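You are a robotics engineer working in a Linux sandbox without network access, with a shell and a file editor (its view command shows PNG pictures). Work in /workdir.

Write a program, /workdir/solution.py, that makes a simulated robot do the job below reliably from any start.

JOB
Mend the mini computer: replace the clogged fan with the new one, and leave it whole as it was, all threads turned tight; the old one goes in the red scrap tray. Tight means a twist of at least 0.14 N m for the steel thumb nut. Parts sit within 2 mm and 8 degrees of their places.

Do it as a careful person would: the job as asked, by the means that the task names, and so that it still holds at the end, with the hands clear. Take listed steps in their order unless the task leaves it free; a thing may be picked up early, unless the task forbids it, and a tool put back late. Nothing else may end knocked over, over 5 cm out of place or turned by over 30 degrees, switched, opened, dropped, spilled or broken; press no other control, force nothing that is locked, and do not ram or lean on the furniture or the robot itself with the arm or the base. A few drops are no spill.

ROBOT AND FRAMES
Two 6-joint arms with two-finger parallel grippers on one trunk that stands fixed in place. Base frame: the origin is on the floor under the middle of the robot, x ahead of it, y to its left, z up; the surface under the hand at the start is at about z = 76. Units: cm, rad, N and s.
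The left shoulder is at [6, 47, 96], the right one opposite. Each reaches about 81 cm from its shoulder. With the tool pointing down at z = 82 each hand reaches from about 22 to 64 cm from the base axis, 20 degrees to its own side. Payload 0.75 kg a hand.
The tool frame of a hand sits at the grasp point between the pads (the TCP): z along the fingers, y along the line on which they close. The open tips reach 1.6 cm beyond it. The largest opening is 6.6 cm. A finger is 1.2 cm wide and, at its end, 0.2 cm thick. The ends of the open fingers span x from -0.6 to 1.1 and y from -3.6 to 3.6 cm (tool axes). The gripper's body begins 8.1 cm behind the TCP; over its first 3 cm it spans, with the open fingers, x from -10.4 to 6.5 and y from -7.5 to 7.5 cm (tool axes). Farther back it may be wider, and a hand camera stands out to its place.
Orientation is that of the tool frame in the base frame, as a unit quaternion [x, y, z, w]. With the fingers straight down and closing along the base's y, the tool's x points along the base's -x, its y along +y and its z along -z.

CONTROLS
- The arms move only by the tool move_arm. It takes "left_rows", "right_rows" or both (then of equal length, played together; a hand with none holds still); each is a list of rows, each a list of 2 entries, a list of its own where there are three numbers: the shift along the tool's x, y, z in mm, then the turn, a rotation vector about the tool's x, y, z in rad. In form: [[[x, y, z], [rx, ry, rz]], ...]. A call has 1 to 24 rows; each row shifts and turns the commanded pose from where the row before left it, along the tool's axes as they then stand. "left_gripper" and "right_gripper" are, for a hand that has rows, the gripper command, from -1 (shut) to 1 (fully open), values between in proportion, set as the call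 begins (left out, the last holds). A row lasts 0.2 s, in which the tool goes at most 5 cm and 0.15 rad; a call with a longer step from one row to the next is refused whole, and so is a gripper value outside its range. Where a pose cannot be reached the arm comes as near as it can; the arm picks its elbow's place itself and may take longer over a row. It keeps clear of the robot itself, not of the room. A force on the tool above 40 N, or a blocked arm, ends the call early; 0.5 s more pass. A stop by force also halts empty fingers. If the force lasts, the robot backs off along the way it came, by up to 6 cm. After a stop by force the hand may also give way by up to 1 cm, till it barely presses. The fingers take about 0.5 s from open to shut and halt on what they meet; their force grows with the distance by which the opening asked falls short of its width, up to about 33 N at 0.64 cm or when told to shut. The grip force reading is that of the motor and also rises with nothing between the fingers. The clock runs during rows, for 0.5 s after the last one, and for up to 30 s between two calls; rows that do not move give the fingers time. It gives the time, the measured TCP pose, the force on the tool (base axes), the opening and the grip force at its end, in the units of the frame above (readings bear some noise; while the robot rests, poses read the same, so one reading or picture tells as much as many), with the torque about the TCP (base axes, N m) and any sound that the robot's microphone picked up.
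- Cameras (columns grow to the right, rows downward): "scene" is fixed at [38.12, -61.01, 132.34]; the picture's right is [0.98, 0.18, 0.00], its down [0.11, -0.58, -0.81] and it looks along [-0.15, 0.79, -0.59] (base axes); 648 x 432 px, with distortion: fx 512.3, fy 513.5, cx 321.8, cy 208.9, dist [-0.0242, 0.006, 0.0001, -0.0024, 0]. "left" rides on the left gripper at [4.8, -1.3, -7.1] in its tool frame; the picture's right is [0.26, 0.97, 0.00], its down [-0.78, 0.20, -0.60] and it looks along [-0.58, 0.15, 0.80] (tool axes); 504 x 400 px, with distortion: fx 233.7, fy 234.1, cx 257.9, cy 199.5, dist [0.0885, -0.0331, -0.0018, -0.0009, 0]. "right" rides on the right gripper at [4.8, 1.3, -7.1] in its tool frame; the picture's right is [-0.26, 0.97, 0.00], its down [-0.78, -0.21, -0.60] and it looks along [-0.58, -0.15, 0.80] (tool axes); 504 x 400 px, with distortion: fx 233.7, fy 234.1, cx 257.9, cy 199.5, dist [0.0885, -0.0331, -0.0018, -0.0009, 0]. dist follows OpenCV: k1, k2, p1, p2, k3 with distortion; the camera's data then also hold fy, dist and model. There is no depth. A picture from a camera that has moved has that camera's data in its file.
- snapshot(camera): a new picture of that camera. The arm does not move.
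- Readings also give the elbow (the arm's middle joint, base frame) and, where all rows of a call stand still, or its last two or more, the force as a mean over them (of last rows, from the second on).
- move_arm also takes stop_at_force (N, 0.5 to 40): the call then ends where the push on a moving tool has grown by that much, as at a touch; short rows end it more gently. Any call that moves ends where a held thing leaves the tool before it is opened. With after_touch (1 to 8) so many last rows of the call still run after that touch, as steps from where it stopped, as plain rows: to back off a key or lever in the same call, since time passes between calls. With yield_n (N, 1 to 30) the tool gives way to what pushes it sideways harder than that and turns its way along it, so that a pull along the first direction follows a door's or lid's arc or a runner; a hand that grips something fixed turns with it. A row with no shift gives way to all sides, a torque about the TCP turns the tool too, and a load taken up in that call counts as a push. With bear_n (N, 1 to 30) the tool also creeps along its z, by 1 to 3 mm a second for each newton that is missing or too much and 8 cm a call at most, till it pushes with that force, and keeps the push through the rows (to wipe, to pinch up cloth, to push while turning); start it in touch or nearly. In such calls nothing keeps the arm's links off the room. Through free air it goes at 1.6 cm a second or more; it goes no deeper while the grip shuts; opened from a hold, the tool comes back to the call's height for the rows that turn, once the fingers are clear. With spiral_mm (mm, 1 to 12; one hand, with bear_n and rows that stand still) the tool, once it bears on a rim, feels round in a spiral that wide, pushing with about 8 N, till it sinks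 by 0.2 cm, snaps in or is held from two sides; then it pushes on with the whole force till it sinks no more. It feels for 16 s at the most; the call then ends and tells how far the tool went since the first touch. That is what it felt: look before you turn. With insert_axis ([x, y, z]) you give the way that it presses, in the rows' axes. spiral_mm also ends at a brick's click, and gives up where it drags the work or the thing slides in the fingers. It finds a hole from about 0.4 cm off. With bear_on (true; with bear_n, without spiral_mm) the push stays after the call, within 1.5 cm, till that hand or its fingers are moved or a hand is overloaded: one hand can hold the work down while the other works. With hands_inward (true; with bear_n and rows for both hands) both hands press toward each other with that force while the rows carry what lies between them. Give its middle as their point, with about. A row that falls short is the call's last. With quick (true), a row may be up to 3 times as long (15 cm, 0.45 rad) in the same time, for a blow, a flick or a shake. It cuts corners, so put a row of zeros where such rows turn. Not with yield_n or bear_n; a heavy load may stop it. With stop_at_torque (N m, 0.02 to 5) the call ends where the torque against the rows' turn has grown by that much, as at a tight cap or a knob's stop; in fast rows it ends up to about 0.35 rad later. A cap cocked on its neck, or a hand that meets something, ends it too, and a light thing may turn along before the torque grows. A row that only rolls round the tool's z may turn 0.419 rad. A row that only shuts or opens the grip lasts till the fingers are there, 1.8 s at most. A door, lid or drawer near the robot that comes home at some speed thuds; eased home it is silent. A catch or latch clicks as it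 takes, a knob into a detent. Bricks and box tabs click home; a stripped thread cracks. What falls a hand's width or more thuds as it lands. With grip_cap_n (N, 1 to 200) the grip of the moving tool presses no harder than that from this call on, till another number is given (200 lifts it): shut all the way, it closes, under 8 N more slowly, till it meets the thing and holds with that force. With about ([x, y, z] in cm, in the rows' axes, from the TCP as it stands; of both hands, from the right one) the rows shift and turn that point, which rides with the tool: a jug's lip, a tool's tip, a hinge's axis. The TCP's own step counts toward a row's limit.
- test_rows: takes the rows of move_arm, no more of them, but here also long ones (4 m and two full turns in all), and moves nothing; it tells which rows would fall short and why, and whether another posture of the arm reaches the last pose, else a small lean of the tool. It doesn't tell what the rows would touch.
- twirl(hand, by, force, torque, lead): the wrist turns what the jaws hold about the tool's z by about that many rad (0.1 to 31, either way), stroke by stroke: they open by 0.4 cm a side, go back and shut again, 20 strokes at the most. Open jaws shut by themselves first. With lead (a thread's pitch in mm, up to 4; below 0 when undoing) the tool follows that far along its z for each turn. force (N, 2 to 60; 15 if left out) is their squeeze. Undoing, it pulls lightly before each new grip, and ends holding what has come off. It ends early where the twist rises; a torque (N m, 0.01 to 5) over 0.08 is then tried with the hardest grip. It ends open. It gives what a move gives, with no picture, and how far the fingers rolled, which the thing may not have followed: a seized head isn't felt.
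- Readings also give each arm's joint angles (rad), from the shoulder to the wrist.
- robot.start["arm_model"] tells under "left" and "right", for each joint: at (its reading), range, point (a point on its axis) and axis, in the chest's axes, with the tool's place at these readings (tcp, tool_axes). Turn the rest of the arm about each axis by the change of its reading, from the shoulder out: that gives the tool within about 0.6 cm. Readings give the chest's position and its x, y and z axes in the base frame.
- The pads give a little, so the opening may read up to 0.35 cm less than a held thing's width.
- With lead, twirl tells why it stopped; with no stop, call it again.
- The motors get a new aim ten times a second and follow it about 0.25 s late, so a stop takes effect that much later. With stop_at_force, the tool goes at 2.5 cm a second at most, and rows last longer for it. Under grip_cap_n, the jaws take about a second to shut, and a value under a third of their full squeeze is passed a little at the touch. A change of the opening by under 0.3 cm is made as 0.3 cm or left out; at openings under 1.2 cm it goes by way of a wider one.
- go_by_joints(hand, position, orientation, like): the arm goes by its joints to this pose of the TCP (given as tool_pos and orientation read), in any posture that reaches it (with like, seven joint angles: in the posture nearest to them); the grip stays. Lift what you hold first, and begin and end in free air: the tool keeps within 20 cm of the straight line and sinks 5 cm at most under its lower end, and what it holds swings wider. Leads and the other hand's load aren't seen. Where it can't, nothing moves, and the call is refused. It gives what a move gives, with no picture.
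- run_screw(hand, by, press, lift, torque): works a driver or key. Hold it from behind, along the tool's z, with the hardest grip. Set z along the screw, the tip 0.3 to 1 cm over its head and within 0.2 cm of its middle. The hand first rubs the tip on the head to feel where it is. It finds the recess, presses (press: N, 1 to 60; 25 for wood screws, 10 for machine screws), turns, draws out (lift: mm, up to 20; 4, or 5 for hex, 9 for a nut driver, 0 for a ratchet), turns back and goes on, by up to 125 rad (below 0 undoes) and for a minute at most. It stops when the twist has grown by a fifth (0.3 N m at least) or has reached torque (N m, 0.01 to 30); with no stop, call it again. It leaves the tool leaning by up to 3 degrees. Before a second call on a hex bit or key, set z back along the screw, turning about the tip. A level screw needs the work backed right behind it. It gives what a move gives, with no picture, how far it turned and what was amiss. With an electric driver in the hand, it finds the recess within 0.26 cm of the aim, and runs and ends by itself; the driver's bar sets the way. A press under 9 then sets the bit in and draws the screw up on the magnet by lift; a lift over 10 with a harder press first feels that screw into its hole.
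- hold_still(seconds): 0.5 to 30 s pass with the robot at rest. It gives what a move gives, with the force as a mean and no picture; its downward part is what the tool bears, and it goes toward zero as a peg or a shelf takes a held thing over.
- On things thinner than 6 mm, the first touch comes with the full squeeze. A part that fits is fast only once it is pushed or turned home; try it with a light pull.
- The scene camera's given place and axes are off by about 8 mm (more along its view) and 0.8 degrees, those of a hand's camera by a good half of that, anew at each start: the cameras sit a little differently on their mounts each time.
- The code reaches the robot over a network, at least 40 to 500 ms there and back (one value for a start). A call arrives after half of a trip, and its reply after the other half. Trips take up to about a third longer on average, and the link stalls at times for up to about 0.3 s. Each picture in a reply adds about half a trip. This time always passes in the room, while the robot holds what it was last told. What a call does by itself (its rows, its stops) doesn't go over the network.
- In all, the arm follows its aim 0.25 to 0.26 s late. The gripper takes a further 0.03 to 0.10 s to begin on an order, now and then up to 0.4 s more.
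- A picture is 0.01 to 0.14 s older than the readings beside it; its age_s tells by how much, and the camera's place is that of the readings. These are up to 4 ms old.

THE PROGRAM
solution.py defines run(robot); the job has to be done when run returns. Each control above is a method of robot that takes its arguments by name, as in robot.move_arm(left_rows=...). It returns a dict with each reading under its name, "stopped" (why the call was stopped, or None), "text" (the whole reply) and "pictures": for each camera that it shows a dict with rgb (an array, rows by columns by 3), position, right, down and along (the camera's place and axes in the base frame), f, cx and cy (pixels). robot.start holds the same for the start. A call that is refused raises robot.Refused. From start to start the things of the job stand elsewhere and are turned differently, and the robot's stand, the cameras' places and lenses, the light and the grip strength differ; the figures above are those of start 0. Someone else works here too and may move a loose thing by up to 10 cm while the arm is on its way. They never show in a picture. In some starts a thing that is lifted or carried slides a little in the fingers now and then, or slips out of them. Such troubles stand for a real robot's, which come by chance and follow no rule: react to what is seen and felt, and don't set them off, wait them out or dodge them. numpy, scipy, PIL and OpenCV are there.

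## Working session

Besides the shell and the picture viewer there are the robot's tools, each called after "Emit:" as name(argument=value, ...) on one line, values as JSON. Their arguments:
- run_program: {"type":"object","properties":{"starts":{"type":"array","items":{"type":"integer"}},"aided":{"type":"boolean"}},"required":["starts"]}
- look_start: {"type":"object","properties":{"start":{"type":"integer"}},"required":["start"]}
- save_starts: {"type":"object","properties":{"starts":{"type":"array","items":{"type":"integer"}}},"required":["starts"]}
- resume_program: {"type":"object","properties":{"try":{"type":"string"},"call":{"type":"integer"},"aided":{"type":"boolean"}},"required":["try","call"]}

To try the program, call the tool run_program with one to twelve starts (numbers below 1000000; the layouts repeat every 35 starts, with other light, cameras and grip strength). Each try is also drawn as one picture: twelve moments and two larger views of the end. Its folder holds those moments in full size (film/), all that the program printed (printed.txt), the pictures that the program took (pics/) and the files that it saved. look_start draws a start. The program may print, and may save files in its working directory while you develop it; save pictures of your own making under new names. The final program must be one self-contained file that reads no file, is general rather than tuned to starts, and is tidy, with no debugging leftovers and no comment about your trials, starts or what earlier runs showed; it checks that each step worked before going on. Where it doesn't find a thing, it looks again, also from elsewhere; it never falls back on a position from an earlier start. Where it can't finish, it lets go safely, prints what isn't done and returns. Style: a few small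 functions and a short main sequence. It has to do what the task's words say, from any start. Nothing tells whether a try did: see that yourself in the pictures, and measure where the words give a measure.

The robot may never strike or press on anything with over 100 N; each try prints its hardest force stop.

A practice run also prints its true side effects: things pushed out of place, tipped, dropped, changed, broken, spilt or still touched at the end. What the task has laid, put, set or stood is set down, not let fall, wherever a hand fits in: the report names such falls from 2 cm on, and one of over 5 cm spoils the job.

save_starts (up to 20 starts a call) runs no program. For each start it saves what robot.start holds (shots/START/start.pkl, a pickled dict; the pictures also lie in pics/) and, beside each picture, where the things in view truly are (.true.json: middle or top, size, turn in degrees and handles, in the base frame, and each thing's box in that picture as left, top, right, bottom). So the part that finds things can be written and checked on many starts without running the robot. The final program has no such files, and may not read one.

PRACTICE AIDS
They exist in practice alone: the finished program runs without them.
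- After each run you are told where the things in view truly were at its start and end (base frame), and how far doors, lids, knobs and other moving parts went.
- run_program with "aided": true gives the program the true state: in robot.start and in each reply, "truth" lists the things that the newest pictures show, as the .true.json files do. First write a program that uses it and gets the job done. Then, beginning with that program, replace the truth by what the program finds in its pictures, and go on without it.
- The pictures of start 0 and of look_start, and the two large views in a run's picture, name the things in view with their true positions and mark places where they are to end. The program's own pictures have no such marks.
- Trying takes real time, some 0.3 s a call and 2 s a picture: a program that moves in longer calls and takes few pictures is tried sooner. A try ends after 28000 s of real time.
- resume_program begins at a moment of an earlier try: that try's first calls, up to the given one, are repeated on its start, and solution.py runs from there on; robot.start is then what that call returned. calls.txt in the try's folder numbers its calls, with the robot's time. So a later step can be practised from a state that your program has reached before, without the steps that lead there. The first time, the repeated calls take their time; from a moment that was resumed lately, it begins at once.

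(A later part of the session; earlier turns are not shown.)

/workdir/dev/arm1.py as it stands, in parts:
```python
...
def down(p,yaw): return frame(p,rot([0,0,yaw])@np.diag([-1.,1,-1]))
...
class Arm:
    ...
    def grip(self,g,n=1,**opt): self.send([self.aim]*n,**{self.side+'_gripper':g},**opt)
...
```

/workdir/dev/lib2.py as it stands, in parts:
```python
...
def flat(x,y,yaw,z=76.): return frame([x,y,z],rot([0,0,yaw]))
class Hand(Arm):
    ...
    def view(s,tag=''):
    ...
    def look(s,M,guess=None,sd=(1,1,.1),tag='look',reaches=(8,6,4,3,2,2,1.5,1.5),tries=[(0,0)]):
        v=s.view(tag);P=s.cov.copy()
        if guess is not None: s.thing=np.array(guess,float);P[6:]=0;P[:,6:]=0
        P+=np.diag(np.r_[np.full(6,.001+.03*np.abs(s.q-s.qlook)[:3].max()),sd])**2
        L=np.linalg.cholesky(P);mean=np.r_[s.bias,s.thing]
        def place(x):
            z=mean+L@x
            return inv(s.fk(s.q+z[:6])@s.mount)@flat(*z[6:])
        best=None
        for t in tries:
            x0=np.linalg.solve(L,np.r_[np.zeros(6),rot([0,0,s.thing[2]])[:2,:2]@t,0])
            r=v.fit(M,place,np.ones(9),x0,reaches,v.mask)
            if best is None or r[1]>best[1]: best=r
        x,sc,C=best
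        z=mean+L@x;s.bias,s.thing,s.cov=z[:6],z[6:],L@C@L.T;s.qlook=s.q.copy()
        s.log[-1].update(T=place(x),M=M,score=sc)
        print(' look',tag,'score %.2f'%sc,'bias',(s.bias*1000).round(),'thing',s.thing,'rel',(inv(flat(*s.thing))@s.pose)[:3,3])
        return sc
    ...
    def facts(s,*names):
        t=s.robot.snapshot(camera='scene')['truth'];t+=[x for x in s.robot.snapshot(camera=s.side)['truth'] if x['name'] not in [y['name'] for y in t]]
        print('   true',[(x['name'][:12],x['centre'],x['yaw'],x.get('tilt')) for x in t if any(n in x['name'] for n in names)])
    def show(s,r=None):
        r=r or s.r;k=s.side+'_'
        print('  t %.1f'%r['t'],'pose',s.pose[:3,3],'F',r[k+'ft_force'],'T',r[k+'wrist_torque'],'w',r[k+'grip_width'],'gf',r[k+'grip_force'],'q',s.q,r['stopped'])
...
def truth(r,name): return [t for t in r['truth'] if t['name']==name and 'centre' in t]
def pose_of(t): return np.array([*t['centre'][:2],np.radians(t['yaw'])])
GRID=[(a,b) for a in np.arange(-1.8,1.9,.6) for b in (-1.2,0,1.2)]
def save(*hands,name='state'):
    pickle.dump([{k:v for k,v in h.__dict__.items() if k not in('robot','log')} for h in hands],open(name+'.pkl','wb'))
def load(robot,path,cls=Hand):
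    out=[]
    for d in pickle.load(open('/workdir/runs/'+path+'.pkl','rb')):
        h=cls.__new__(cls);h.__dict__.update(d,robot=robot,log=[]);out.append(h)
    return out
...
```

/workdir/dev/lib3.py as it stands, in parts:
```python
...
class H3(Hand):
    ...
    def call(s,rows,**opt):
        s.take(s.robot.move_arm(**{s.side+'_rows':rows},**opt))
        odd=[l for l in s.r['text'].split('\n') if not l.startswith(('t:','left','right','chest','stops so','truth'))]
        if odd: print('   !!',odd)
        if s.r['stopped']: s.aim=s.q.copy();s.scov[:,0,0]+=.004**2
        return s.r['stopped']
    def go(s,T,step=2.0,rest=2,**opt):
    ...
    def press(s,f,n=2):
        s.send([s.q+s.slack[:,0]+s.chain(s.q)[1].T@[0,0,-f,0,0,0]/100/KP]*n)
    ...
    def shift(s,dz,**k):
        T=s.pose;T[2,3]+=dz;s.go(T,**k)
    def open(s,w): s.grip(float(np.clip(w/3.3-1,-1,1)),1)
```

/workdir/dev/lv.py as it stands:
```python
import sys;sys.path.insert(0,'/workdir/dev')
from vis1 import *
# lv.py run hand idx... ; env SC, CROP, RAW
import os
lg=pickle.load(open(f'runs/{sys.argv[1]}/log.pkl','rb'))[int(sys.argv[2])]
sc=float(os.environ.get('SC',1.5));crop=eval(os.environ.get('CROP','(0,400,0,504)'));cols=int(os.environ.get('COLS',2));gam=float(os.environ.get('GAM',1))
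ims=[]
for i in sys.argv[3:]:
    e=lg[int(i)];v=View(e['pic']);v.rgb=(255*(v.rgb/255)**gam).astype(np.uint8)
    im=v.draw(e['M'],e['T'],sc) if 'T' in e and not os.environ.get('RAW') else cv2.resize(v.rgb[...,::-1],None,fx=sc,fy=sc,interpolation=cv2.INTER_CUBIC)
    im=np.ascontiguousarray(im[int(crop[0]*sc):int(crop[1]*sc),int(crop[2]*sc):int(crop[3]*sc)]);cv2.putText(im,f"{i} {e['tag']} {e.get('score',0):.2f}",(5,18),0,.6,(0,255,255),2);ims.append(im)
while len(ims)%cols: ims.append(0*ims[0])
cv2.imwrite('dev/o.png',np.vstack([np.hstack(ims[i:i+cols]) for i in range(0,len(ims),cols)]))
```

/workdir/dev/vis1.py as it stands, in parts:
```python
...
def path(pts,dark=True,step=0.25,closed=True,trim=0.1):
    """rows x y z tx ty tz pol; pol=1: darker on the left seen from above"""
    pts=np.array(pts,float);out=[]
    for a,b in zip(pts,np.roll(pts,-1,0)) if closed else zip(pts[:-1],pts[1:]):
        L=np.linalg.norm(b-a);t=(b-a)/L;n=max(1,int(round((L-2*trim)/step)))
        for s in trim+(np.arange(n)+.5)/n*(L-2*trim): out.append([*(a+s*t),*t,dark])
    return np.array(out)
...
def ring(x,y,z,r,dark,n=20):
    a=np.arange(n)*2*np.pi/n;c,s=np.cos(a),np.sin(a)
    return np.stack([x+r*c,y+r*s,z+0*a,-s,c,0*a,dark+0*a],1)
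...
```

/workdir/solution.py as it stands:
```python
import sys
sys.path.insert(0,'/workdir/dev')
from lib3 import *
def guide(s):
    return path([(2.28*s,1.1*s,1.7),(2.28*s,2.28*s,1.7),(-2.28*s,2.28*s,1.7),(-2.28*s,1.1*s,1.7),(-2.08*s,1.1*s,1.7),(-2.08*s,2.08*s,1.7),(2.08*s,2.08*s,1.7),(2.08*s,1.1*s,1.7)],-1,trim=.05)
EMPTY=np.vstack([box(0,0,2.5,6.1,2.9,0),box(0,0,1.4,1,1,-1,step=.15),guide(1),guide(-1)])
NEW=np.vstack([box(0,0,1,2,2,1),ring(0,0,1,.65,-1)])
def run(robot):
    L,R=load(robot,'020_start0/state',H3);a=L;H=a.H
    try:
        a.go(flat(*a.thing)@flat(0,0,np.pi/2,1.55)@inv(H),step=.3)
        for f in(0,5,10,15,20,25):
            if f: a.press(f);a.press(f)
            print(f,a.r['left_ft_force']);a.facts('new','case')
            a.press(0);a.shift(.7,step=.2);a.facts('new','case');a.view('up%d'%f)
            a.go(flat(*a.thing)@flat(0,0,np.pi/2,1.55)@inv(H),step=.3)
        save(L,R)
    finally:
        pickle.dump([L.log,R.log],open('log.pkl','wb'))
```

Emit:
resume_program(try="020_start0", call=305, aided=true)

```text
start 0: the program ran to its end; ended at 576 s after 59 calls; force stops 0; side effects: mc fan is still touched; picture: runs/022_start0/film.png
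truly, at the start (base frame, cm): mini computer case middle [44.2, 10.8, 78.1], turned -102.0 degrees; vented lid middle [44.2, 10.8, 78.9], turned -102.0 degrees; new fan middle [34.3, 5.3, 76.5], turned 152.0 degrees; steel thumb nut middle [45.2, 15.5, 80.0], turned -102.0 degrees; steel thumb nut middle [43.2, 6.2, 80.0], turned -102.0 degrees; clogged fan middle [44.2, 10.8, 77.9], turned -102.0 degrees; red scrap tray top [39.0, -14.7, 76.4], turned -72.0 degrees; red scrap tray middle [39.0, -14.7, 77.1], turned -72.0 degrees; empty white reel middle [53.5, -9.5, 77.2], turned -70.0 degrees; kitchen scale tare button middle [62.4, -2.5, 77.9], slid to -0.0 (shut 0.0, open 0.2); mug middle [63.0, -17.0, 80.7], turned -120.0 degrees; top desk drawer middle [48.5, -1.9, 61.8], slid to 0.0 (shut 0.0, open 36.0); soldering iron middle [66.1, 34.4, 79.9], turned -90.0 degrees; kitchen scale middle [71.0, 3.0, 76.9], turned -90.0 degrees
truly, at the end (base frame, cm): mini computer case middle [43.5, 10.3, 78.2], turned -94.0 degrees; vented lid middle [46.8, 25.3, 76.4], turned -94.0 degrees; new fan middle [43.5, 10.3, 78.0], turned 176.0 degrees; steel thumb nut middle [36.6, 21.1, 76.6], turned -177.0 degrees; steel thumb nut middle [36.7, 16.1, 76.6], turned 175.0 degrees; clogged fan middle [51.6, 13.7, 76.5], turned -94.0 degrees; red scrap tray top [39.0, -14.7, 76.4], turned -72.0 degrees; top desk drawer middle [48.5, -1.9, 61.8], slid to 0.0 (shut 0.0, open 36.0); empty white reel middle [53.5, -9.5, 77.2], turned -70.0 degrees; kitchen scale tare button middle [62.4, -2.5, 77.9], slid to -0.0 (shut 0.0, open 0.2); red scrap tray middle [39.0, -14.7, 77.1], turned -72.0 degrees; kitchen scale middle [71.0, 3.0, 76.9], turned -90.0 degrees; soldering iron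 middle [66.1, 34.4, 79.9], turned -90.0 degrees; mug middle [63.0, -17.0, 80.7], turned -120.0 degrees; soldering iron rest middle [66.0, 36.0, 78.3], turned -90.0 degrees; soldering iron lead middle [77.3, 21.6, 76.6]
truly, parts that move: kitchen scale tare button slides from 0 (shut) to 2 (open) mm: -0 at the start, -0 to -0 on the way, -0 at the end; top desk drawer slides from 0 (shut) to 360 (open) mm: 0 at the start, 0 to 0 on the way, 0 at the end
0 [-5.4, 5.3, -0.9]
   true [('mini compute', [43.6, 10.1, 78.1], -94.0, 0), ('new fan', [43.6, 10.1, 78.0], 177.0, 0)]
   true [('mini compute', [43.6, 10.1, 78.1], -94.0, 0), ('new fan', [43.6, 10.1, 78.6], 177.0, 0)]
5 [1.9, -2.3, 2.4]
   true [('mini compute', [43.6, 10.1, 78.1], -94.0, 0), ('new fan', [43.6, 10.0, 78.0], 177.0, 0)]
   true [('mini compute', [43.6, 10.1, 78.1], -94.0, 0), ('new fan', [43.6, 10.1, 78.8], 177.0, 0)]
10 [3.0, -1.6, 9.1]
   true [('mini compute', [43.6, 10.1, 78.1], -94.0, 0), ('new fan', [43.6, 10.1, 78.0], 177.0, 0)]
   true [('mini compute', [43.5, 10.1, 78.1], -93.0, 0), ('new fan', [43.6, 10.0, 78.7], 176.0, 0)]
15 [7.8, -7.4, 15.0]
   true [('mini compute', [43.5, 10.1, 78.1], -93.0, 0), ('new fan', [43.4, 10.1, 78.0], 177.0, 0)]
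   true [('mini compute', [43.4, 10.2, 78.1], -93.0, 0), ('new fan', [43.4, 10.2, 78.8], 177.0, 0)]
   !! ['heard: snap']
20 [7.3, -8.6, 18.6]
   true [('mini compute', [43.4, 10.2, 78.1], -93.0, 0), ('new fan', [43.4, 10.2, 77.9], 177.0, 0)]
   true [('mini compute', [43.3, 10.3, 78.3], -93.0, 1), ('new fan', [43.3, 10.3, 78.1], 177.0, 1)]
25 [7.1, -6.9, 25.6]
   true [('mini compute', [43.5, 10.1, 78.1], -93.0, 0), ('new fan', [43.5, 10.1, 77.9], 177.0, 0)]
   true [('mini compute', [43.4, 10.3, 78.1], -94.0, 0), ('new fan', [43.4, 10.3, 77.9], 176.0, 0)]
```

```bash
cd /workdir; python - <<'E'
s=open('solution.py').read()
a=s.index("        a.go(flat(*a.thing)");b=s.index("        save(L,R)")
s=s[:a]+"""        def rel(tag):
            r=robot.snapshot(camera='left');c=truth(r,'mini computer case')[0];f=truth(r,'new fan')[0]
            print(tag,(inv(flat(*pose_of(c),76))@np.r_[f['centre'],1])[:3]-[0,0,1.9],'yaw',(f['yaw']-c['yaw']+45)%90-45,'tilt',f['tilt'],c['tilt'],'case',c['centre'][:2],'F',a.r['left_ft_force'][2])
        for off in((.15,0,0),(.25,0,0),(.35,0,0),(0,.1,0),(0,.2,0),(0,-.35,0),(0,0,.08)):
            a.look(EMPTY,sd=(.2,.2,.02))
            P=lambda z:flat(*a.thing)@flat(off[0],off[1],np.pi/2+off[2],z)@inv(H)
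            a.go(P(2.5),step=.3);a.go(P(2.),step=.3);rel(str(off))
            a.go(P(1.5),step=.2);rel('  down');a.press(5);rel('  5N');a.press(10);rel('  10N')
            a.press(0);a.shift(1,step=.3)
"""+s[b:]
open('solution.py','w').write(s)
E
sed -i "s/^        print(' look',tag/        if s.__dict__.get('loud'): print(' look',tag/" dev/lib2.py
```

```text
(no output)
```

Emit:
resume_program(try="020_start0", call=305, aided=true)

```text
start 0: the program ran to its end; ended at 617 s after 84 calls; force stops 0; side effects: mc fan is still touched; picture: runs/023_start0/film.png
truly, at the start (base frame, cm): mini computer case middle [44.2, 10.8, 78.1], turned -102.0 degrees; vented lid middle [44.2, 10.8, 78.9], turned -102.0 degrees; new fan middle [34.3, 5.3, 76.5], turned 152.0 degrees; steel thumb nut middle [45.2, 15.5, 80.0], turned -102.0 degrees; steel thumb nut middle [43.2, 6.2, 80.0], turned -102.0 degrees; clogged fan middle [44.2, 10.8, 77.9], turned -102.0 degrees; red scrap tray top [39.0, -14.7, 76.4], turned -72.0 degrees; red scrap tray middle [39.0, -14.7, 77.1], turned -72.0 degrees; empty white reel middle [53.5, -9.5, 77.2], turned -70.0 degrees; kitchen scale tare button middle [62.4, -2.5, 77.9], slid to -0.0 (shut 0.0, open 0.2); mug middle [63.0, -17.0, 80.7], turned -120.0 degrees; top desk drawer middle [48.5, -1.9, 61.8], slid to 0.0 (shut 0.0, open 36.0); soldering iron middle [66.1, 34.4, 79.9], turned -90.0 degrees; kitchen scale middle [71.0, 3.0, 76.9], turned -90.0 degrees
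truly, at the end (base frame, cm): mini computer case middle [43.8, 9.8, 78.1], turned -93.0 degrees; vented lid middle [46.8, 25.3, 76.4], turned -94.0 degrees; new fan middle [43.8, 9.7, 79.2], turned -178.0 degrees; steel thumb nut middle [36.6, 21.1, 76.6], turned -177.0 degrees; steel thumb nut middle [36.7, 16.1, 76.6], turned 175.0 degrees; clogged fan middle [51.6, 13.7, 76.5], turned -94.0 degrees; red scrap tray top [39.0, -14.7, 76.4], turned -72.0 degrees; empty white reel middle [53.5, -9.5, 77.2], turned -70.0 degrees; kitchen scale tare button middle [62.4, -2.5, 77.9], slid to -0.0 (shut 0.0, open 0.2); top desk drawer middle [48.5, -1.9, 61.8], slid to 0.0 (shut 0.0, open 36.0); red scrap tray middle [39.0, -14.7, 77.1], turned -72.0 degrees; kitchen scale middle [71.0, 3.0, 76.9], turned -90.0 degrees; soldering iron middle [66.1, 34.4, 79.9], turned -90.0 degrees; mug middle [63.0, -17.0, 80.7], turned -120.0 degrees; soldering iron rest middle [66.0, 36.0, 78.3], turned -90.0 degrees; soldering iron lead middle [77.3, 21.6, 76.6]
truly, parts that move: kitchen scale tare button slides from 0 (shut) to 2 (open) mm: -0 at the start, -0 to -0 on the way, -0 at the end; top desk drawer slides from 0 (shut) to 360 (open) mm: 0 at the start, 0 to 0 on the way, 0 at the end
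(0.15, 0, 0) [0.09 0.11 0.7 ] yaw 1.0 tilt 0 0 case [43.5, 10.0] F 0.4
  down [0.  0.  0.1] yaw 1.0 tilt 0 0 case [43.6, 9.9] F -0.5
  5N [0.  0.  0.1] yaw 1.0 tilt 0 0 case [43.6, 9.9] F 6.9
  10N [0.  0.  0.1] yaw 1.0 tilt 0 0 case [43.6, 9.9] F 9.2
(0.25, 0, 0) [0.2  0.01 0.7 ] yaw 1.0 tilt 0 0 case [43.6, 9.9] F -0.1
  down [-0.  -0.   0.1] yaw 0.0 tilt 0 0 case [43.7, 9.7] F -0.2
  5N [-0.  -0.   0.1] yaw 0.0 tilt 0 0 case [43.7, 9.7] F 1.7
  10N [-0.  -0.   0.1] yaw 0.0 tilt 0 0 case [43.7, 9.7] F 8.6
(0.35, 0, 0) [0.29 0.12 0.4 ] yaw 1.0 tilt 0 0 case [43.7, 9.8] F -1.2
  down [0.29 0.12 0.4 ] yaw 1.0 tilt 0 0 case [43.7, 9.8] F 2.6
  5N [0.29 0.12 0.4 ] yaw 1.0 tilt 0 0 case [43.7, 9.8] F 6.5
  10N [0.29 0.12 0.3 ] yaw 1.0 tilt 0 0 case [43.7, 9.8] F 6.1
(0, 0.1, 0) [ 0.01 -0.1   0.5 ] yaw 1.0 tilt 0 0 case [43.7, 9.8] F -1.4
  down [-0.  -0.   0.1] yaw 0.0 tilt 0 0 case [43.7, 9.7] F 5.0
  5N [-0.  -0.   0.1] yaw 0.0 tilt 0 0 case [43.7, 9.7] F 2.8
  10N [-0.  -0.   0.1] yaw 0.0 tilt 0 0 case [43.7, 9.7] F 6.1
(0, 0.2, 0) [-0.01  0.2   0.7 ] yaw 1.0 tilt 0 0 case [43.7, 9.7] F -1.6
  down [-0.01  0.1   0.3 ] yaw 0.0 tilt 0 0 case [43.8, 9.7] F -0.7
  5N [ 0.  -0.   0.2] yaw 0.0 tilt 0 0 case [43.8, 9.7] F -0.7
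  10N [-0.   0.   0.1] yaw 0.0 tilt 0 0 case [43.8, 9.8] F 3.6
(0, -0.35, 0) [-0.08 -0.3   0.6 ] yaw 0.0 tilt 0 0 case [43.8, 9.8] F -1.6
  down [-0.08 -0.3   0.4 ] yaw 0.0 tilt 0 0 case [43.8, 9.8] F -1.0
  5N [-0.08 -0.3   0.4 ] yaw 0.0 tilt 0 0 case [43.8, 9.8] F 0.3
  10N [-0.08 -0.4   0.3 ] yaw 1.0 tilt 0 0 case [43.8, 9.8] F 4.4
(0, 0, 0.08) [0.1  0.01 0.8 ] yaw 5.0 tilt 0 0 case [43.8, 9.8] F -0.1
  down [0.1  0.01 0.4 ] yaw 5.0 tilt 0 0 case [43.8, 9.8] F -0.9
  5N [0.1  0.01 0.3 ] yaw 5.0 tilt 0 0 case [43.8, 9.8] F 3.5
  10N [0.1  0.01 0.3 ] yaw 5.0 tilt 0 0 case [43.8, 9.8] F 9.8
```

```bash
cd /workdir; cat >> dev/lib3.py <<'E'
def guide(s):
    return path([(2.28*s,1.1*s,1.7),(2.28*s,2.28*s,1.7),(-2.28*s,2.28*s,1.7),(-2.28*s,1.1*s,1.7),(-2.08*s,1.1*s,1.7),(-2.08*s,2.08*s,1.7),(2.08*s,2.08*s,1.7),(2.08*s,1.1*s,1.7)],-1,trim=.05)
EMPTY=np.vstack([box(0,0,2.5,6.1,2.9,0),box(0,0,1.4,1,1,-1,step=.15),guide(1),guide(-1)])
NEW=np.vstack([box(0,0,1,2,2,1),ring(0,0,1,.65,-1)])
FULL=np.vstack([box(0,0,2.5,6.1,2.9,0),box(0,0,2.5,5.85,2.65,1),ring(0,0,2.4,.65,-1),guide(1),guide(-1)])
LOOSE=LID-[0,0,2.5,0,0,0,0]
E
cat > solution.py <<'E'
import sys
sys.path.insert(0,'/workdir/dev')
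from lib3 import *
def run(robot):
    L,R=load(robot,'021_start0/state',H3);a=L;a.loud=1
    try:
        a.look(FULL,sd=(.1,.1,.01));case=a.thing.copy();y=case[2]
        a.go(down([47.7,24.7,85],y+np.pi));a.look(LOOSE,[47.7,24.7,y],sd=(.5,.5,.05),tag='lid',tries=GRID)
        G=lambda z:flat(*a.thing)@down([.38,0,z],np.pi)
        for z in (5,3.2): a.go(G(z),step=1);a.look(LOOSE,sd=(.02,.02,.01),tag='lid')
        a.go(G(1.85),step=.5);a.grip(-1);a.show();a.look(LOOSE,sd=(.2,.2,.05),tag='grip')
        H=inv(a.pose)@flat(*a.thing);a.H=H
        a.shift(5.5,step=1);a.view('held')
        for off in((0,4),(0,-4),(-4,0),(-3,3),(0,2.5),(0,-2.5)):
            a.go(flat(*case)@flat(*off,0,5)@inv(H));a.look(FULL,case,sd=(.1,.1,.01),tag=str(off))
        a.thing=case
        save(L,R)
    finally:
        pickle.dump([L.log,R.log],open('log.pkl','wb'))
E
```

```text
(no output)
```

Emit:
resume_program(try="021_start0", call=352, aided=true)

```text
start 0: the program ran to its end; ended at 586 s after 24 calls; force stops 0; side effects: mc lid is still touched; picture: runs/024_start0/film.png
truly, at the start (base frame, cm): mini computer case middle [44.2, 10.8, 78.1], turned -102.0 degrees; vented lid middle [44.2, 10.8, 78.9], turned -102.0 degrees; new fan middle [34.3, 5.3, 76.5], turned 152.0 degrees; steel thumb nut middle [45.2, 15.5, 80.0], turned -102.0 degrees; steel thumb nut middle [43.2, 6.2, 80.0], turned -102.0 degrees; clogged fan middle [44.2, 10.8, 77.9], turned -102.0 degrees; red scrap tray top [39.0, -14.7, 76.4], turned -72.0 degrees; red scrap tray middle [39.0, -14.7, 77.1], turned -72.0 degrees; empty white reel middle [53.5, -9.5, 77.2], turned -70.0 degrees; kitchen scale tare button middle [62.4, -2.5, 77.9], slid to -0.0 (shut 0.0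, open 0.2); mug middle [63.0, -17.0, 80.7], turned -120.0 degrees; top desk drawer middle [48.5, -1.9, 61.8], slid to 0.0 (shut 0.0, open 36.0); soldering iron middle [66.1, 34.4, 79.9], turned -90.0 degrees; kitchen scale middle [71.0, 3.0, 76.9], turned -90.0 degrees
truly, at the end (base frame, cm): mini computer case middle [42.6, 10.1, 78.1], turned -95.0 degrees; vented lid middle [41.3, 9.8, 82.2], turned -94.0 degrees; new fan middle [42.6, 10.1, 77.9], turned 175.0 degrees; steel thumb nut middle [36.6, 21.1, 76.6], turned -177.0 degrees; steel thumb nut middle [36.7, 16.1, 76.6], turned 175.0 degrees; clogged fan middle [51.6, 13.7, 76.5], turned -94.0 degrees; red scrap tray top [39.0, -14.7, 76.4], turned -72.0 degrees; empty white reel middle [53.5, -9.5, 77.2], turned -70.0 degrees; kitchen scale tare button middle [62.4, -2.5, 77.9], slid to -0.0 (shut 0.0, open 0.2); red scrap tray middle [39.0, -14.7, 77.1], turned -72.0 degrees; top desk drawer middle [48.5, -1.9, 61.8], slid to 0.0 (shut 0.0, open 36.0); kitchen scale middle [71.0, 3.0, 76.9], turned -90.0 degrees; soldering iron middle [66.1, 34.4, 79.9], turned -90.0 degrees; mug middle [63.0, -17.0, 80.7], turned -120.0 degrees; soldering iron rest middle [66.0, 36.0, 78.3], turned -90.0 degrees; soldering iron lead middle [77.3, 21.6, 76.6]
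truly, parts that move: kitchen scale tare button slides from 0 (shut) to 2 (open) mm: -0 at the start, -0 to -0 on the way, -0 at the end; top desk drawer slides from 0 (shut) to 360 (open) mm: 0 at the start, 0 to 0 on the way, 0 at the end
 look look score 0.65 bias [-18.   4. -12.  74. -44.  73.] thing [44.53  9.48 -1.63] rel [-0.1   0.46  7.84]
 look lid score 0.91 bias [-18.   1. -11.  77. -43.  74.] thing [47.78 24.67 -1.64] rel [ 0.06 -0.09  9.3 ]
 look lid score 0.90 bias [-19.   2. -10.  79. -42.  74.] thing [47.76 24.66 -1.64] rel [ 0.4  -0.12  4.9 ]
 look lid score 0.89 bias [-19.   3. -11.  80. -40.  74.] thing [47.75 24.67 -1.64] rel [0.41 0.03 3.09]
  t 563.5 pose [47.71 24.22 77.99] F [5.5, -2.3, 0.9] T [-0.01, 0.33, 0.04] w 5.74 gf 32.7 q [ 0.52  0.67  1.55 -0.08  0.97  1.93] None
 look grip score 0.88 bias [-19.   2. -11.  79. -39.  74.] thing [47.73 24.68 -1.64] rel [0.45 0.01 2.02]
 look (0, 4) score 0.31 bias [-19.   9.  -8.  78. -41.  73.] thing [44.53  9.48 -1.63] rel [0.3  3.96 6.52]
 look (0, -4) score 0.09 bias [-21.  12.  -8.  78. -40.  72.] thing [44.53  9.48 -1.63] rel [ 0.19 -3.89  6.53]
 look (-4, 0) score 0.16 bias [-21.  12.  -3.  77. -42.  70.] thing [44.55  9.45 -1.63] rel [-3.61 -0.14  6.99]
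 look (-3, 3) score 0.21 bias [-20.  15.  -3.  78. -40.  74.] thing [44.54  9.48 -1.64] rel [-2.52  2.83  6.98]
 look (0, 2.5) score 0.15 bias [-20.  16.  -4.  78. -38.  77.] thing [44.53  9.48 -1.64] rel [0.53 2.49 7.04]
 look (0, -2.5) score 0.09 bias [-21.  18.  -5.  78. -38.  77.] thing [44.53  9.48 -1.63] rel [ 0.53 -2.58  6.84]
```

```bash
cd /workdir; RAW=1 GAM=.7 COLS=3 SC=1.2 python dev/lv.py 024_start0 0 1 4 5 6 7 8 9 10 11
```

```text
(no output)
```

View /workdir/dev/o.png

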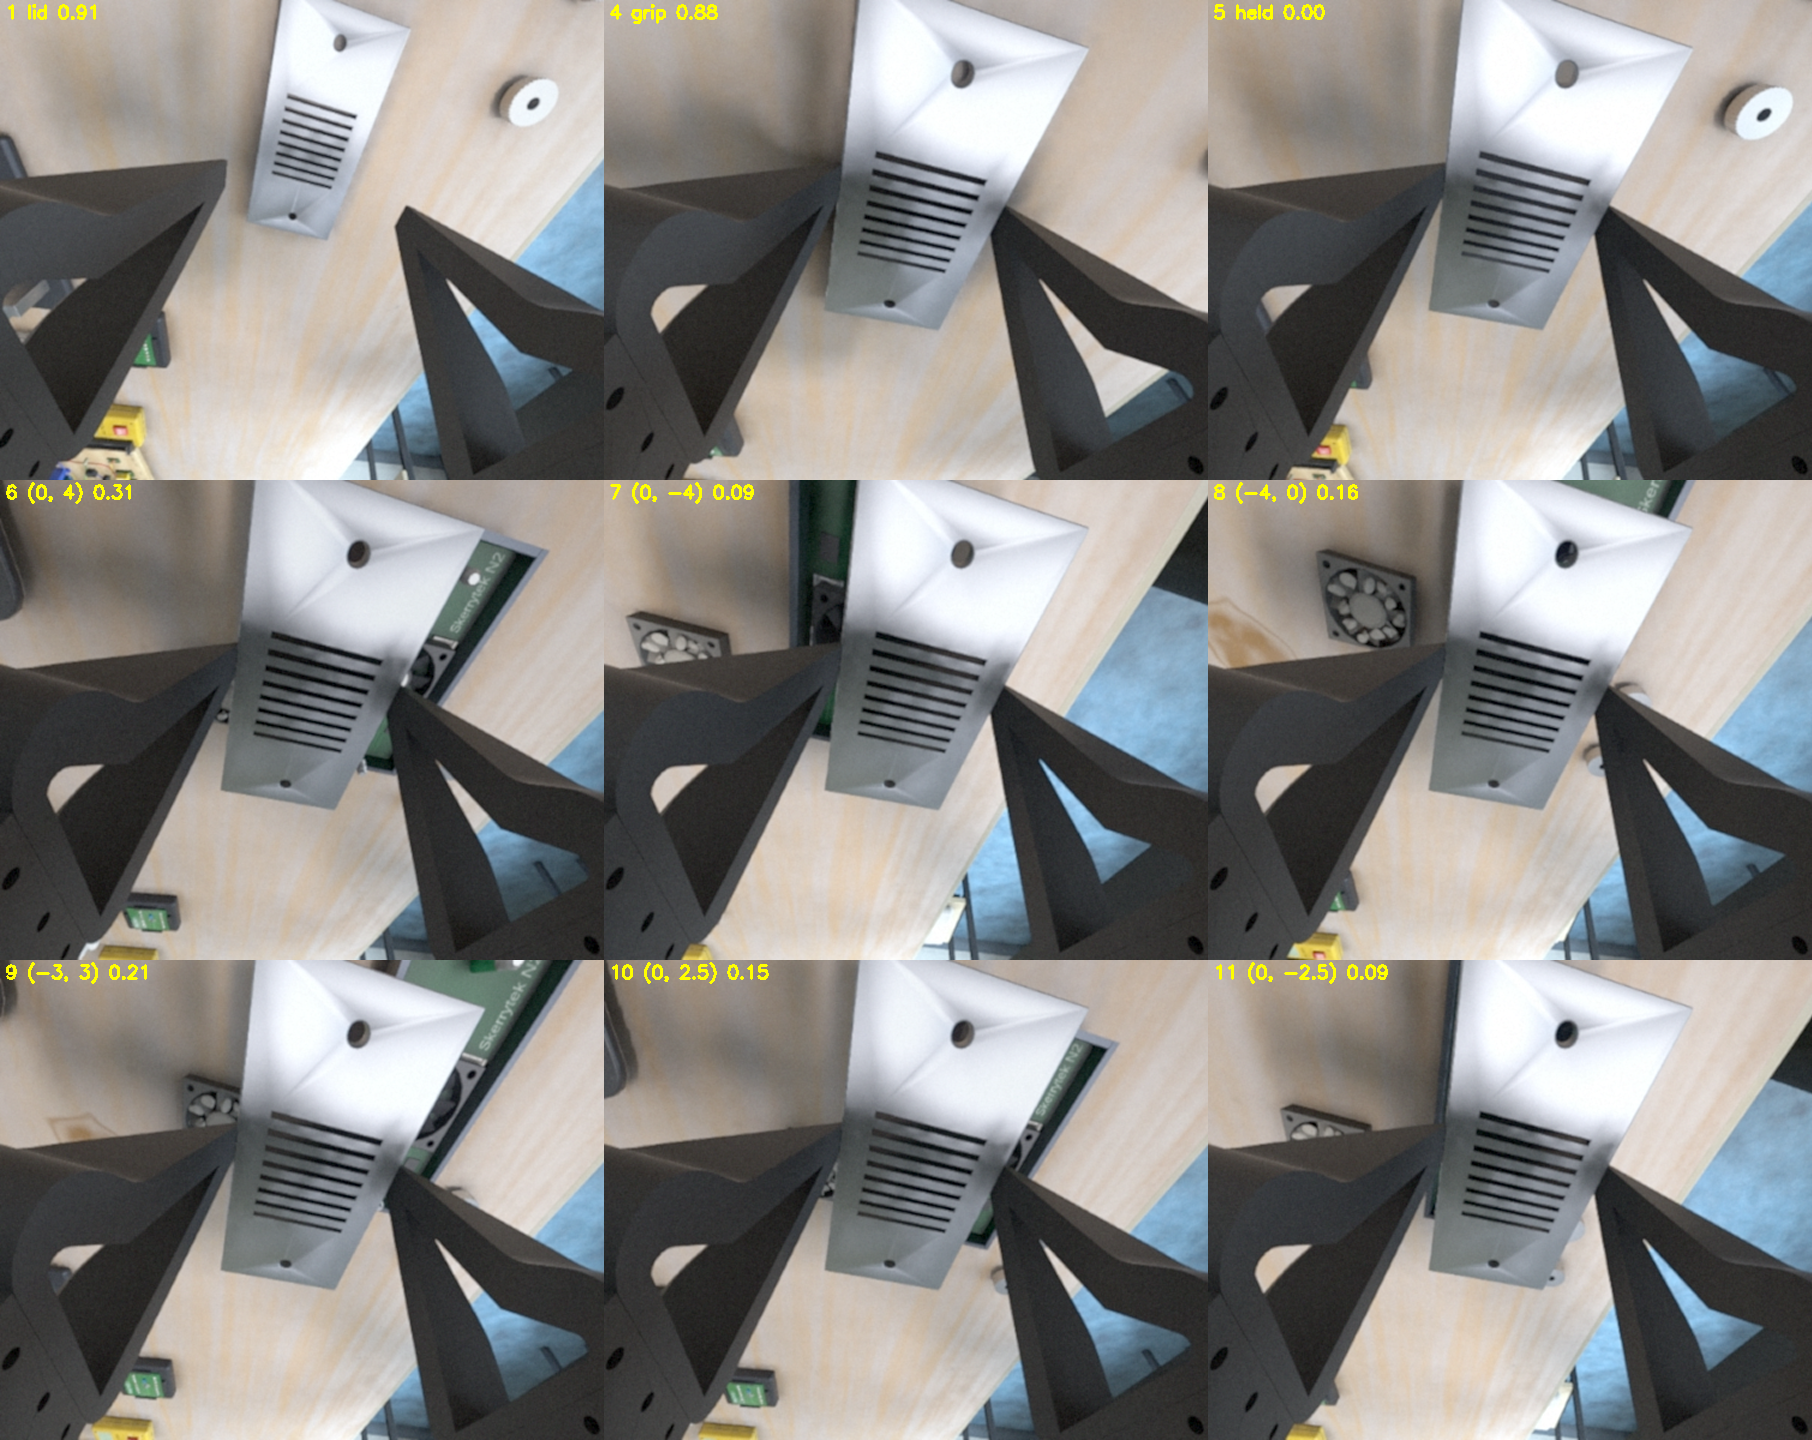

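```bash
cd /workdir; cat > solution.py <<'E'
import sys
sys.path.insert(0,'/workdir/dev')
from lib3 import *
def run(robot):
    L,R=load(robot,'024_start0/state',H3);a=L
    def rel(tag=None):
        r=robot.snapshot(camera='scene');c=truth(r,'mini computer case')[0];f=truth(r,'vented lid')[0]
        d=(inv(flat(*pose_of(c),76))@np.r_[f['centre'],1])[:3]-[0,0,2.9];y=f['yaw']-c['yaw']
        if tag: print(tag,d,'yaw',y,'tilt',f['tilt'],c['tilt'],'case',c['centre'][:2],'F',a.r['left_ft_force'][2])
        return d,y,np.radians(c['yaw'])
    def servo(off,z):
        d,y,cy=rel();T=a.pose;T[:3,3]+=rot([0,0,cy])@(np.r_[off[:2],z]-d);T[:3,:3]=rot([0,0,np.radians(off[2]-y)])@T[:3,:3];a.go(T,step=.4)
    try:
        a.shift(1)
        for off in((0,0,0),(.1,0,0),(.2,0,0),(.3,0,0),(0,.1,0),(0,.2,0),(0,-.3,0),(0,0,2)):
            servo(off,3.2);servo(off,2.4);servo(off,2.1);rel(str(off));a.view(str(off))
            a.shift(-.7,step=.2);rel('  down');a.view('down');a.press(3);a.press(3);rel('  3N');a.press(3);a.press(6);rel('  6N')
            servo(off,2.5)
        save(L,R)
    finally:
        pickle.dump([L.log,R.log],open('log.pkl','wb'))
E
```

```text
(no output)
```

Emit:
resume_program(try="024_start0", call=376, aided=true)

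```text
start 0: the program ran to its end; ended at 768 s after 153 calls; force stops 0; side effects: mc lid is still touched; picture: runs/025_start0/film.png
truly, at the start (base frame, cm): mini computer case middle [44.2, 10.8, 78.1], turned -102.0 degrees; vented lid middle [44.2, 10.8, 78.9], turned -102.0 degrees; new fan middle [34.3, 5.3, 76.5], turned 152.0 degrees; steel thumb nut middle [45.2, 15.5, 80.0], turned -102.0 degrees; steel thumb nut middle [43.2, 6.2, 80.0], turned -102.0 degrees; clogged fan middle [44.2, 10.8, 77.9], turned -102.0 degrees; red scrap tray top [39.0, -14.7, 76.4], turned -72.0 degrees; red scrap tray middle [39.0, -14.7, 77.1], turned -72.0 degrees; empty white reel middle [53.5, -9.5, 77.2], turned -70.0 degrees; kitchen scale tare button middle [62.4, -2.5, 77.9], slid to -0.0 (shut 0.0, open 0.2); mug middle [63.0, -17.0, 80.7], turned -120.0 degrees; top desk drawer middle [48.5, -1.9, 61.8], slid to 0.0 (shut 0.0, open 36.0); soldering iron middle [66.1, 34.4, 79.9], turned -90.0 degrees; kitchen scale middle [71.0, 3.0, 76.9], turned -90.0 degrees
truly, at the end (base frame, cm): mini computer case middle [42.6, 10.1, 78.1], turned -95.0 degrees; vented lid middle [42.6, 10.1, 81.4], turned -93.0 degrees; new fan middle [42.6, 10.1, 77.9], turned 175.0 degrees; steel thumb nut middle [36.6, 21.1, 76.6], turned -177.0 degrees; steel thumb nut middle [36.7, 16.1, 76.6], turned 175.0 degrees; clogged fan middle [51.6, 13.7, 76.5], turned -94.0 degrees; red scrap tray top [39.0, -14.7, 76.4], turned -72.0 degrees; empty white reel middle [53.5, -9.5, 77.2], turned -70.0 degrees; kitchen scale tare button middle [62.4, -2.5, 77.9], slid to -0.0 (shut 0.0, open 0.2); top desk drawer middle [48.5, -1.9, 61.8], slid to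 0.0 (shut 0.0, open 36.0); red scrap tray middle [39.0, -14.7, 77.1], turned -72.0 degrees; kitchen scale middle [71.0, 3.0, 76.9], turned -90.0 degrees; soldering iron middle [66.1, 34.4, 79.9], turned -90.0 degrees; mug middle [63.0, -17.0, 80.7], turned -120.0 degrees; soldering iron rest middle [66.0, 36.0, 78.3], turned -90.0 degrees; soldering iron lead middle [77.3, 21.6, 76.6]
truly, parts that move: kitchen scale tare button slides from 0 (shut) to 2 (open) mm: -0 at the start, -0 to -0 on the way, -0 at the end; top desk drawer slides from 0 (shut) to 360 (open) mm: 0 at the start, 0 to 0 on the way, 0 at the end
(0, 0, 0) [-0.11  0.09  2.1 ] yaw 0.0 tilt 1 0 case [42.6, 10.1] F -2.8
  down [-0.   0.   1.3] yaw 0.0 tilt 1 0 case [42.6, 10.1] F -2.1
  3N [-0.1  -0.01  1.4 ] yaw 0.0 tilt 1 0 case [42.6, 10.1] F -1.6
  6N [-0.1  -0.01  1.3 ] yaw 0.0 tilt 1 0 case [42.6, 10.1] F 1.6
(0.1, 0, 0) [-0.   0.   2.1] yaw 0.0 tilt 1 0 case [42.6, 10.1] F -1.0
  down [-0.   0.   1.3] yaw 0.0 tilt 0 0 case [42.6, 10.1] F -2.5
  3N [-0.   0.   1.3] yaw 0.0 tilt 1 0 case [42.6, 10.1] F -1.1
  6N [-0.   0.   1.3] yaw 0.0 tilt 1 0 case [42.6, 10.1] F 0.0
(0.2, 0, 0) [0.2  0.02 2.1 ] yaw 0.0 tilt 0 0 case [42.6, 10.1] F -3.4
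  down [0.29 0.13 1.8 ] yaw 0.0 tilt 1 0 case [42.6, 10.1] F 1.9
  3N [0.29 0.13 1.8 ] yaw 0.0 tilt 1 0 case [42.6, 10.1] F -0.4
  6N [0.29 0.13 1.8 ] yaw 0.0 tilt 1 0 case [42.6, 10.1] F 6.7
(0.3, 0, 0) [0.4  0.03 2.2 ] yaw 0.0 tilt 1 0 case [42.6, 10.1] F -2.8
  down [0.39 0.13 1.8 ] yaw 0.0 tilt 1 0 case [42.6, 10.1] F 0.3
  3N [0.39 0.13 1.8 ] yaw 0.0 tilt 1 0 case [42.6, 10.1] F 1.3
  6N [0.39 0.13 1.8 ] yaw 0.0 tilt 1 0 case [42.6, 10.1] F 4.7
(0, 0.1, 0) [-0.01  0.1   2.3 ] yaw 0.0 tilt 1 0 case [42.6, 10.1] F -1.8
  down [0.08 0.21 1.8 ] yaw 0.0 tilt 1 0 case [42.6, 10.1] F -3.1
  3N [0.08 0.21 1.8 ] yaw 0.0 tilt 1 0 case [42.6, 10.1] F 2.8
  6N [0.08 0.21 1.8 ] yaw 0.0 tilt 1 0 case [42.6, 10.1] F 1.0
(0, 0.2, 0) [-0.02  0.2   2.2 ] yaw 0.0 tilt 2 0 case [42.6, 10.1] F -2.8
  down [0.07 0.31 1.8 ] yaw 0.0 tilt 2 0 case [42.6, 10.1] F -1.5
  3N [0.07 0.31 1.8 ] yaw 0.0 tilt 2 0 case [42.6, 10.1] F -0.9
  6N [0.07 0.31 1.8 ] yaw 0.0 tilt 2 0 case [42.6, 10.1] F -0.2
(0, -0.3, 0) [-0.07 -0.31  2.2 ] yaw 0.0 tilt 3 0 case [42.6, 10.1] F -2.6
  down [ 0.03 -0.3   1.8 ] yaw 0.0 tilt 3 0 case [42.6, 10.1] F -1.5
  3N [ 0.03 -0.3   1.7 ] yaw 0.0 tilt 3 0 case [42.6, 10.1] F 1.9
  6N [ 0.03 -0.3   1.7 ] yaw 0.0 tilt 3 0 case [42.6, 10.1] F 1.8
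(0, 0, 2) [0.1  0.01 2.2 ] yaw 2.0 tilt 3 0 case [42.6, 10.1] F -2.2
  down [0.2  0.02 1.8 ] yaw 2.0 tilt 3 0 case [42.6, 10.1] F -2.5
  3N [0.2  0.02 1.8 ] yaw 2.0 tilt 3 0 case [42.6, 10.1] F -1.2
  6N [0.2  0.02 1.8 ] yaw 2.0 tilt 3 0 case [42.6, 10.1] F 1.7
```

```bash
cd /workdir; RAW=1 GAM=1 COLS=8 SC=4.5 CROP="(35,85,275,325)" python dev/lv.py 025_start0 0 0 2 4 6 8 10 12 14 1 3 5 7 9 11 13 15
```

```text
(no output)
```

View /workdir/dev/o.png

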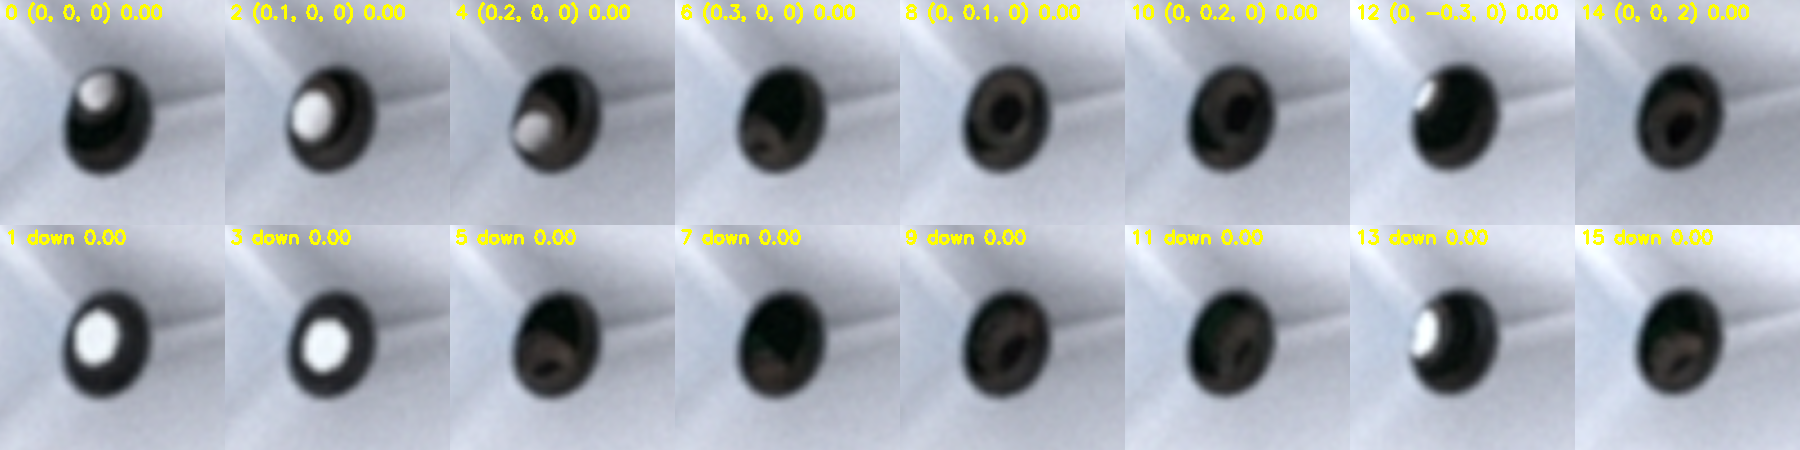

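```bash
cd /workdir; python - <<'E'
s=open('solution.py').read()
a=s.index("        for off in((0,0,0)");b=s.index("        save(L,R)")
s=s[:a]+"""        for off in((.2,0,0),(.3,0,0),(0,.2,0),(0,-.3,0),(-.2,.15,0),(0,0,1),(.1,.1,2)):
            servo(off,3.2);servo(off,2.4);servo(off,2.1);rel(str(off))
            t=a.r['t'];a.call([[[0,0,0],[0,0,0]]]*2,bear_n=6,spiral_mm=4);rel('  %.0f s'%(a.r['t']-t));a.aim=a.q.copy()
            a.view('s');d,_,_=rel();a.shift(2.7-d[2],step=.4)
"""+s[b:]
open('solution.py','w').write(s)
E
sed -i "s/'stops so','truth')/'stops so','truth','left joints')/" dev/lib3.py
```

```text
(no output)
```

Emit:
resume_program(try="024_start0", call=376, aided=true)

```text
start 0: the program ran to its end; ended at 765 s after 85 calls; force stops 0; side effects: mc lid is still touched; picture: runs/026_start0/film.png
truly, at the start (base frame, cm): mini computer case middle [44.2, 10.8, 78.1], turned -102.0 degrees; vented lid middle [44.2, 10.8, 78.9], turned -102.0 degrees; new fan middle [34.3, 5.3, 76.5], turned 152.0 degrees; steel thumb nut middle [45.2, 15.5, 80.0], turned -102.0 degrees; steel thumb nut middle [43.2, 6.2, 80.0], turned -102.0 degrees; clogged fan middle [44.2, 10.8, 77.9], turned -102.0 degrees; red scrap tray top [39.0, -14.7, 76.4], turned -72.0 degrees; red scrap tray middle [39.0, -14.7, 77.1], turned -72.0 degrees; empty white reel middle [53.5, -9.5, 77.2], turned -70.0 degrees; kitchen scale tare button middle [62.4, -2.5, 77.9], slid to -0.0 (shut 0.0, open 0.2); mug middle [63.0, -17.0, 80.7], turned -120.0 degrees; top desk drawer middle [48.5, -1.9, 61.8], slid to 0.0 (shut 0.0, open 36.0); soldering iron middle [66.1, 34.4, 79.9], turned -90.0 degrees; kitchen scale middle [71.0, 3.0, 76.9],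 turned -90.0 degrees
truly, at the end (base frame, cm): mini computer case middle [42.4, 9.6, 78.1], turned -100.0 degrees; vented lid middle [43.4, 10.4, 81.1], turned -97.0 degrees; new fan middle [42.4, 9.6, 77.9], turned 170.0 degrees; steel thumb nut middle [36.6, 21.1, 76.6], turned -177.0 degrees; steel thumb nut middle [36.7, 16.1, 76.6], turned 175.0 degrees; clogged fan middle [51.6, 13.7, 76.5], turned -94.0 degrees; red scrap tray top [39.0, -14.7, 76.4], turned -72.0 degrees; empty white reel middle [53.5, -9.5, 77.2], turned -70.0 degrees; kitchen scale tare button middle [62.4, -2.5, 77.9], slid to -0.0 (shut 0.0, open 0.2); top desk drawer middle [48.5, -1.9, 61.8], slid to 0.0 (shut 0.0, open 36.0); red scrap tray middle [39.0, -14.7, 77.1], turned -72.0 degrees; kitchen scale middle [71.0, 3.0, 76.9], turned -90.0 degrees; soldering iron middle [66.1, 34.4, 79.9], turned -90.0 degrees; mug middle [63.0, -17.0, 80.7], turned -120.0 degrees; soldering iron rest middle [66.0, 36.0, 78.3], turned -90.0 degrees; soldering iron lead middle [77.3, 21.6, 76.6]
truly, parts that move: kitchen scale tare button slides from 0 (shut) to 2 (open) mm: -0 at the start, -0 to -0 on the way, -0 at the end; top desk drawer slides from 0 (shut) to 360 (open) mm: 0 at the start, 0 to 0 on the way, 0 at the end
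(0.2, 0, 0) [0.09 0.11 2.1 ] yaw 0.0 tilt 1 0 case [42.6, 10.1] F -2.9
   !! ['the left tool went since the first touch: [-0.99, -0.25, -0.06]']
  11 s [ 0.84 -0.43  1.7 ] yaw 1.0 tilt 2 0 case [42.6, 10.1] F 7.9
(0.3, 0, 0) [-0.09 -0.11  2.  ] yaw 0.0 tilt 2 0 case [42.6, 10.1] F -1.8
   !! ['the left tool went since the first touch: [-0.5, 0.42, -1.67]', 'stopped in row 2 (left hand): it sank and bears again, or is held from two sides; the commanded pose is now the measured one']
  9 s [-0.01  0.1   0.1 ] yaw 0.0 tilt 1 0 case [42.2, 10.3] F 1.8
(0, 0.2, 0) [0.19 0.12 2.2 ] yaw 0.0 tilt 2 0 case [42.5, 10.1] F -2.0
   !! ['the left tool went since the first touch: [0.61, 0.93, 0.01]']
  13 s [-0.49  1.06  1.8 ] yaw 1.0 tilt 3 0 case [42.5, 10.1] F 9.6
(0, -0.3, 0) [-0.08 -0.21  1.8 ] yaw 0.0 tilt 3 0 case [42.5, 10.1] F 0.6
   !! ['the left tool went since the first touch: [0.14, -0.16, -0.15]']
  20 s [ 0.02 -0.1   0.2 ] yaw 0.0 tilt 3 3 case [42.9, 9.9] F 7.6
(-0.2, 0.15, 0) [ 0.06 -0.4   2.1 ] yaw 0.0 tilt 2 0 case [42.0, 9.9] F -2.0
   !! ['the left tool went since the first touch: [0.2, 0.35, -1.71]', 'stopped in row 2 (left hand): it sank and bears again, or is held from two sides; the commanded pose is now the measured one']
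  10 s [-0.02  0.1   0.1 ] yaw 0.0 tilt 0 0 case [42.0, 9.9] F 2.1
(0, 0, 1) [-0.11  0.08  2.1 ] yaw 1.0 tilt 1 0 case [42.3, 9.6] F -1.7
   !! ['the left tool went since the first touch: [0.79, 0.8, 0.01]']
  12 s [-0.63  1.42  1.8 ] yaw 2.0 tilt 3 0 case [42.3, 9.6] F 6.7
(0.1, 0.1, 2) [0.17 0.23 2.2 ] yaw 2.0 tilt 2 0 case [42.3, 9.6] F -0.3
   !! ['the left tool went since the first touch: [0.65, 0.85, 0.0]']
  12 s [-0.67  0.9   1.8 ] yaw 3.0 tilt 3 0 case [42.4, 9.6] F 9.3
```

```bash
cd /workdir; cat > solution.py <<'E'
import sys
sys.path.insert(0,'/workdir/dev')
from lib3 import *
NUT=np.vstack([ring(0,0,1.3,1.05,0,32),ring(0,0,1.3,.25,1,12)])
def run(robot):
    L,R=load(robot,'024_start0/state',H3);a=L;a.loud=1
    def rel(tag=None):
        r=robot.snapshot(camera='scene');c=truth(r,'mini computer case')[0];f=truth(r,'vented lid')[0]
        d=(inv(flat(*pose_of(c),76))@np.r_[f['centre'],1])[:3]-[0,0,2.9];y=f['yaw']-c['yaw']
        if tag: print(tag,d,'yaw',y,'tilt',f['tilt'],c['tilt'],'case',c['centre'][:2],'F',a.r['left_ft_force'][2])
        return d,y,np.radians(c['yaw'])
    def servo(off,z):
        d,y,cy=rel();T=a.pose;T[:3,3]+=rot([0,0,cy])@(np.r_[off[:2],z]-d);T[:3,:3]=rot([0,0,np.radians(off[2]-y)])@T[:3,:3];a.go(T,step=.4)
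    try:
        a.shift(1);off=(0,0,0)
        servo(off,3.2);servo(off,2.4);servo(off,2.1);a.shift(-.7,step=.2);rel('in');servo(off,0);rel('down');a.open(6.6);a.shift(4);rel('free')
        a.bias[:]=np.array([-18,4,-12,74,-44,73])/1000
        a.look(LID,[43.5,9.5,-1.65],sd=(.3,.3,.03),tries=GRID);case=a.thing.copy();a.case=case;y=case[2]
        a.go(down([37.5,15.5,83],y+.4));a.look(NUT,[37.5,15.5,0],sd=(.4,.4,.001),tag='nut',tries=[(i,j) for i in(-.4,0,.4) for j in(-.4,0,.4)])
        a.open(3.6)
        for z in(4.5,3): a.go(down([*a.thing[:2],76+z],y+.4),step=1);a.look(NUT,sd=(.02,.02,.001),tag='nut')
        a.go(down([*a.thing[:2],78],y+.4),step=.5);a.grip(-1);a.show();a.look(NUT,sd=(.2,.2,.001),tag='grip')
        a.H=inv(a.pose)@flat(*a.thing);print(a.H[:3,3]);a.shift(6);a.view('held')
        a.go(down((flat(*case)@[4.8,0,8.3,1])[:3],y+.4));a.look(LID,case,sd=(.1,.1,.01),tag='over')
        a.go(down((flat(*a.thing)@[4.8,0,7.2,1])[:3],y+.4),step=.5);a.look(LID,sd=(.02,.02,.002),tag='over');a.facts('nut','case','lid')
        save(L,R)
    finally:
        pickle.dump([L.log,R.log],open('log.pkl','wb'))
E
```

```text
(no output)
```

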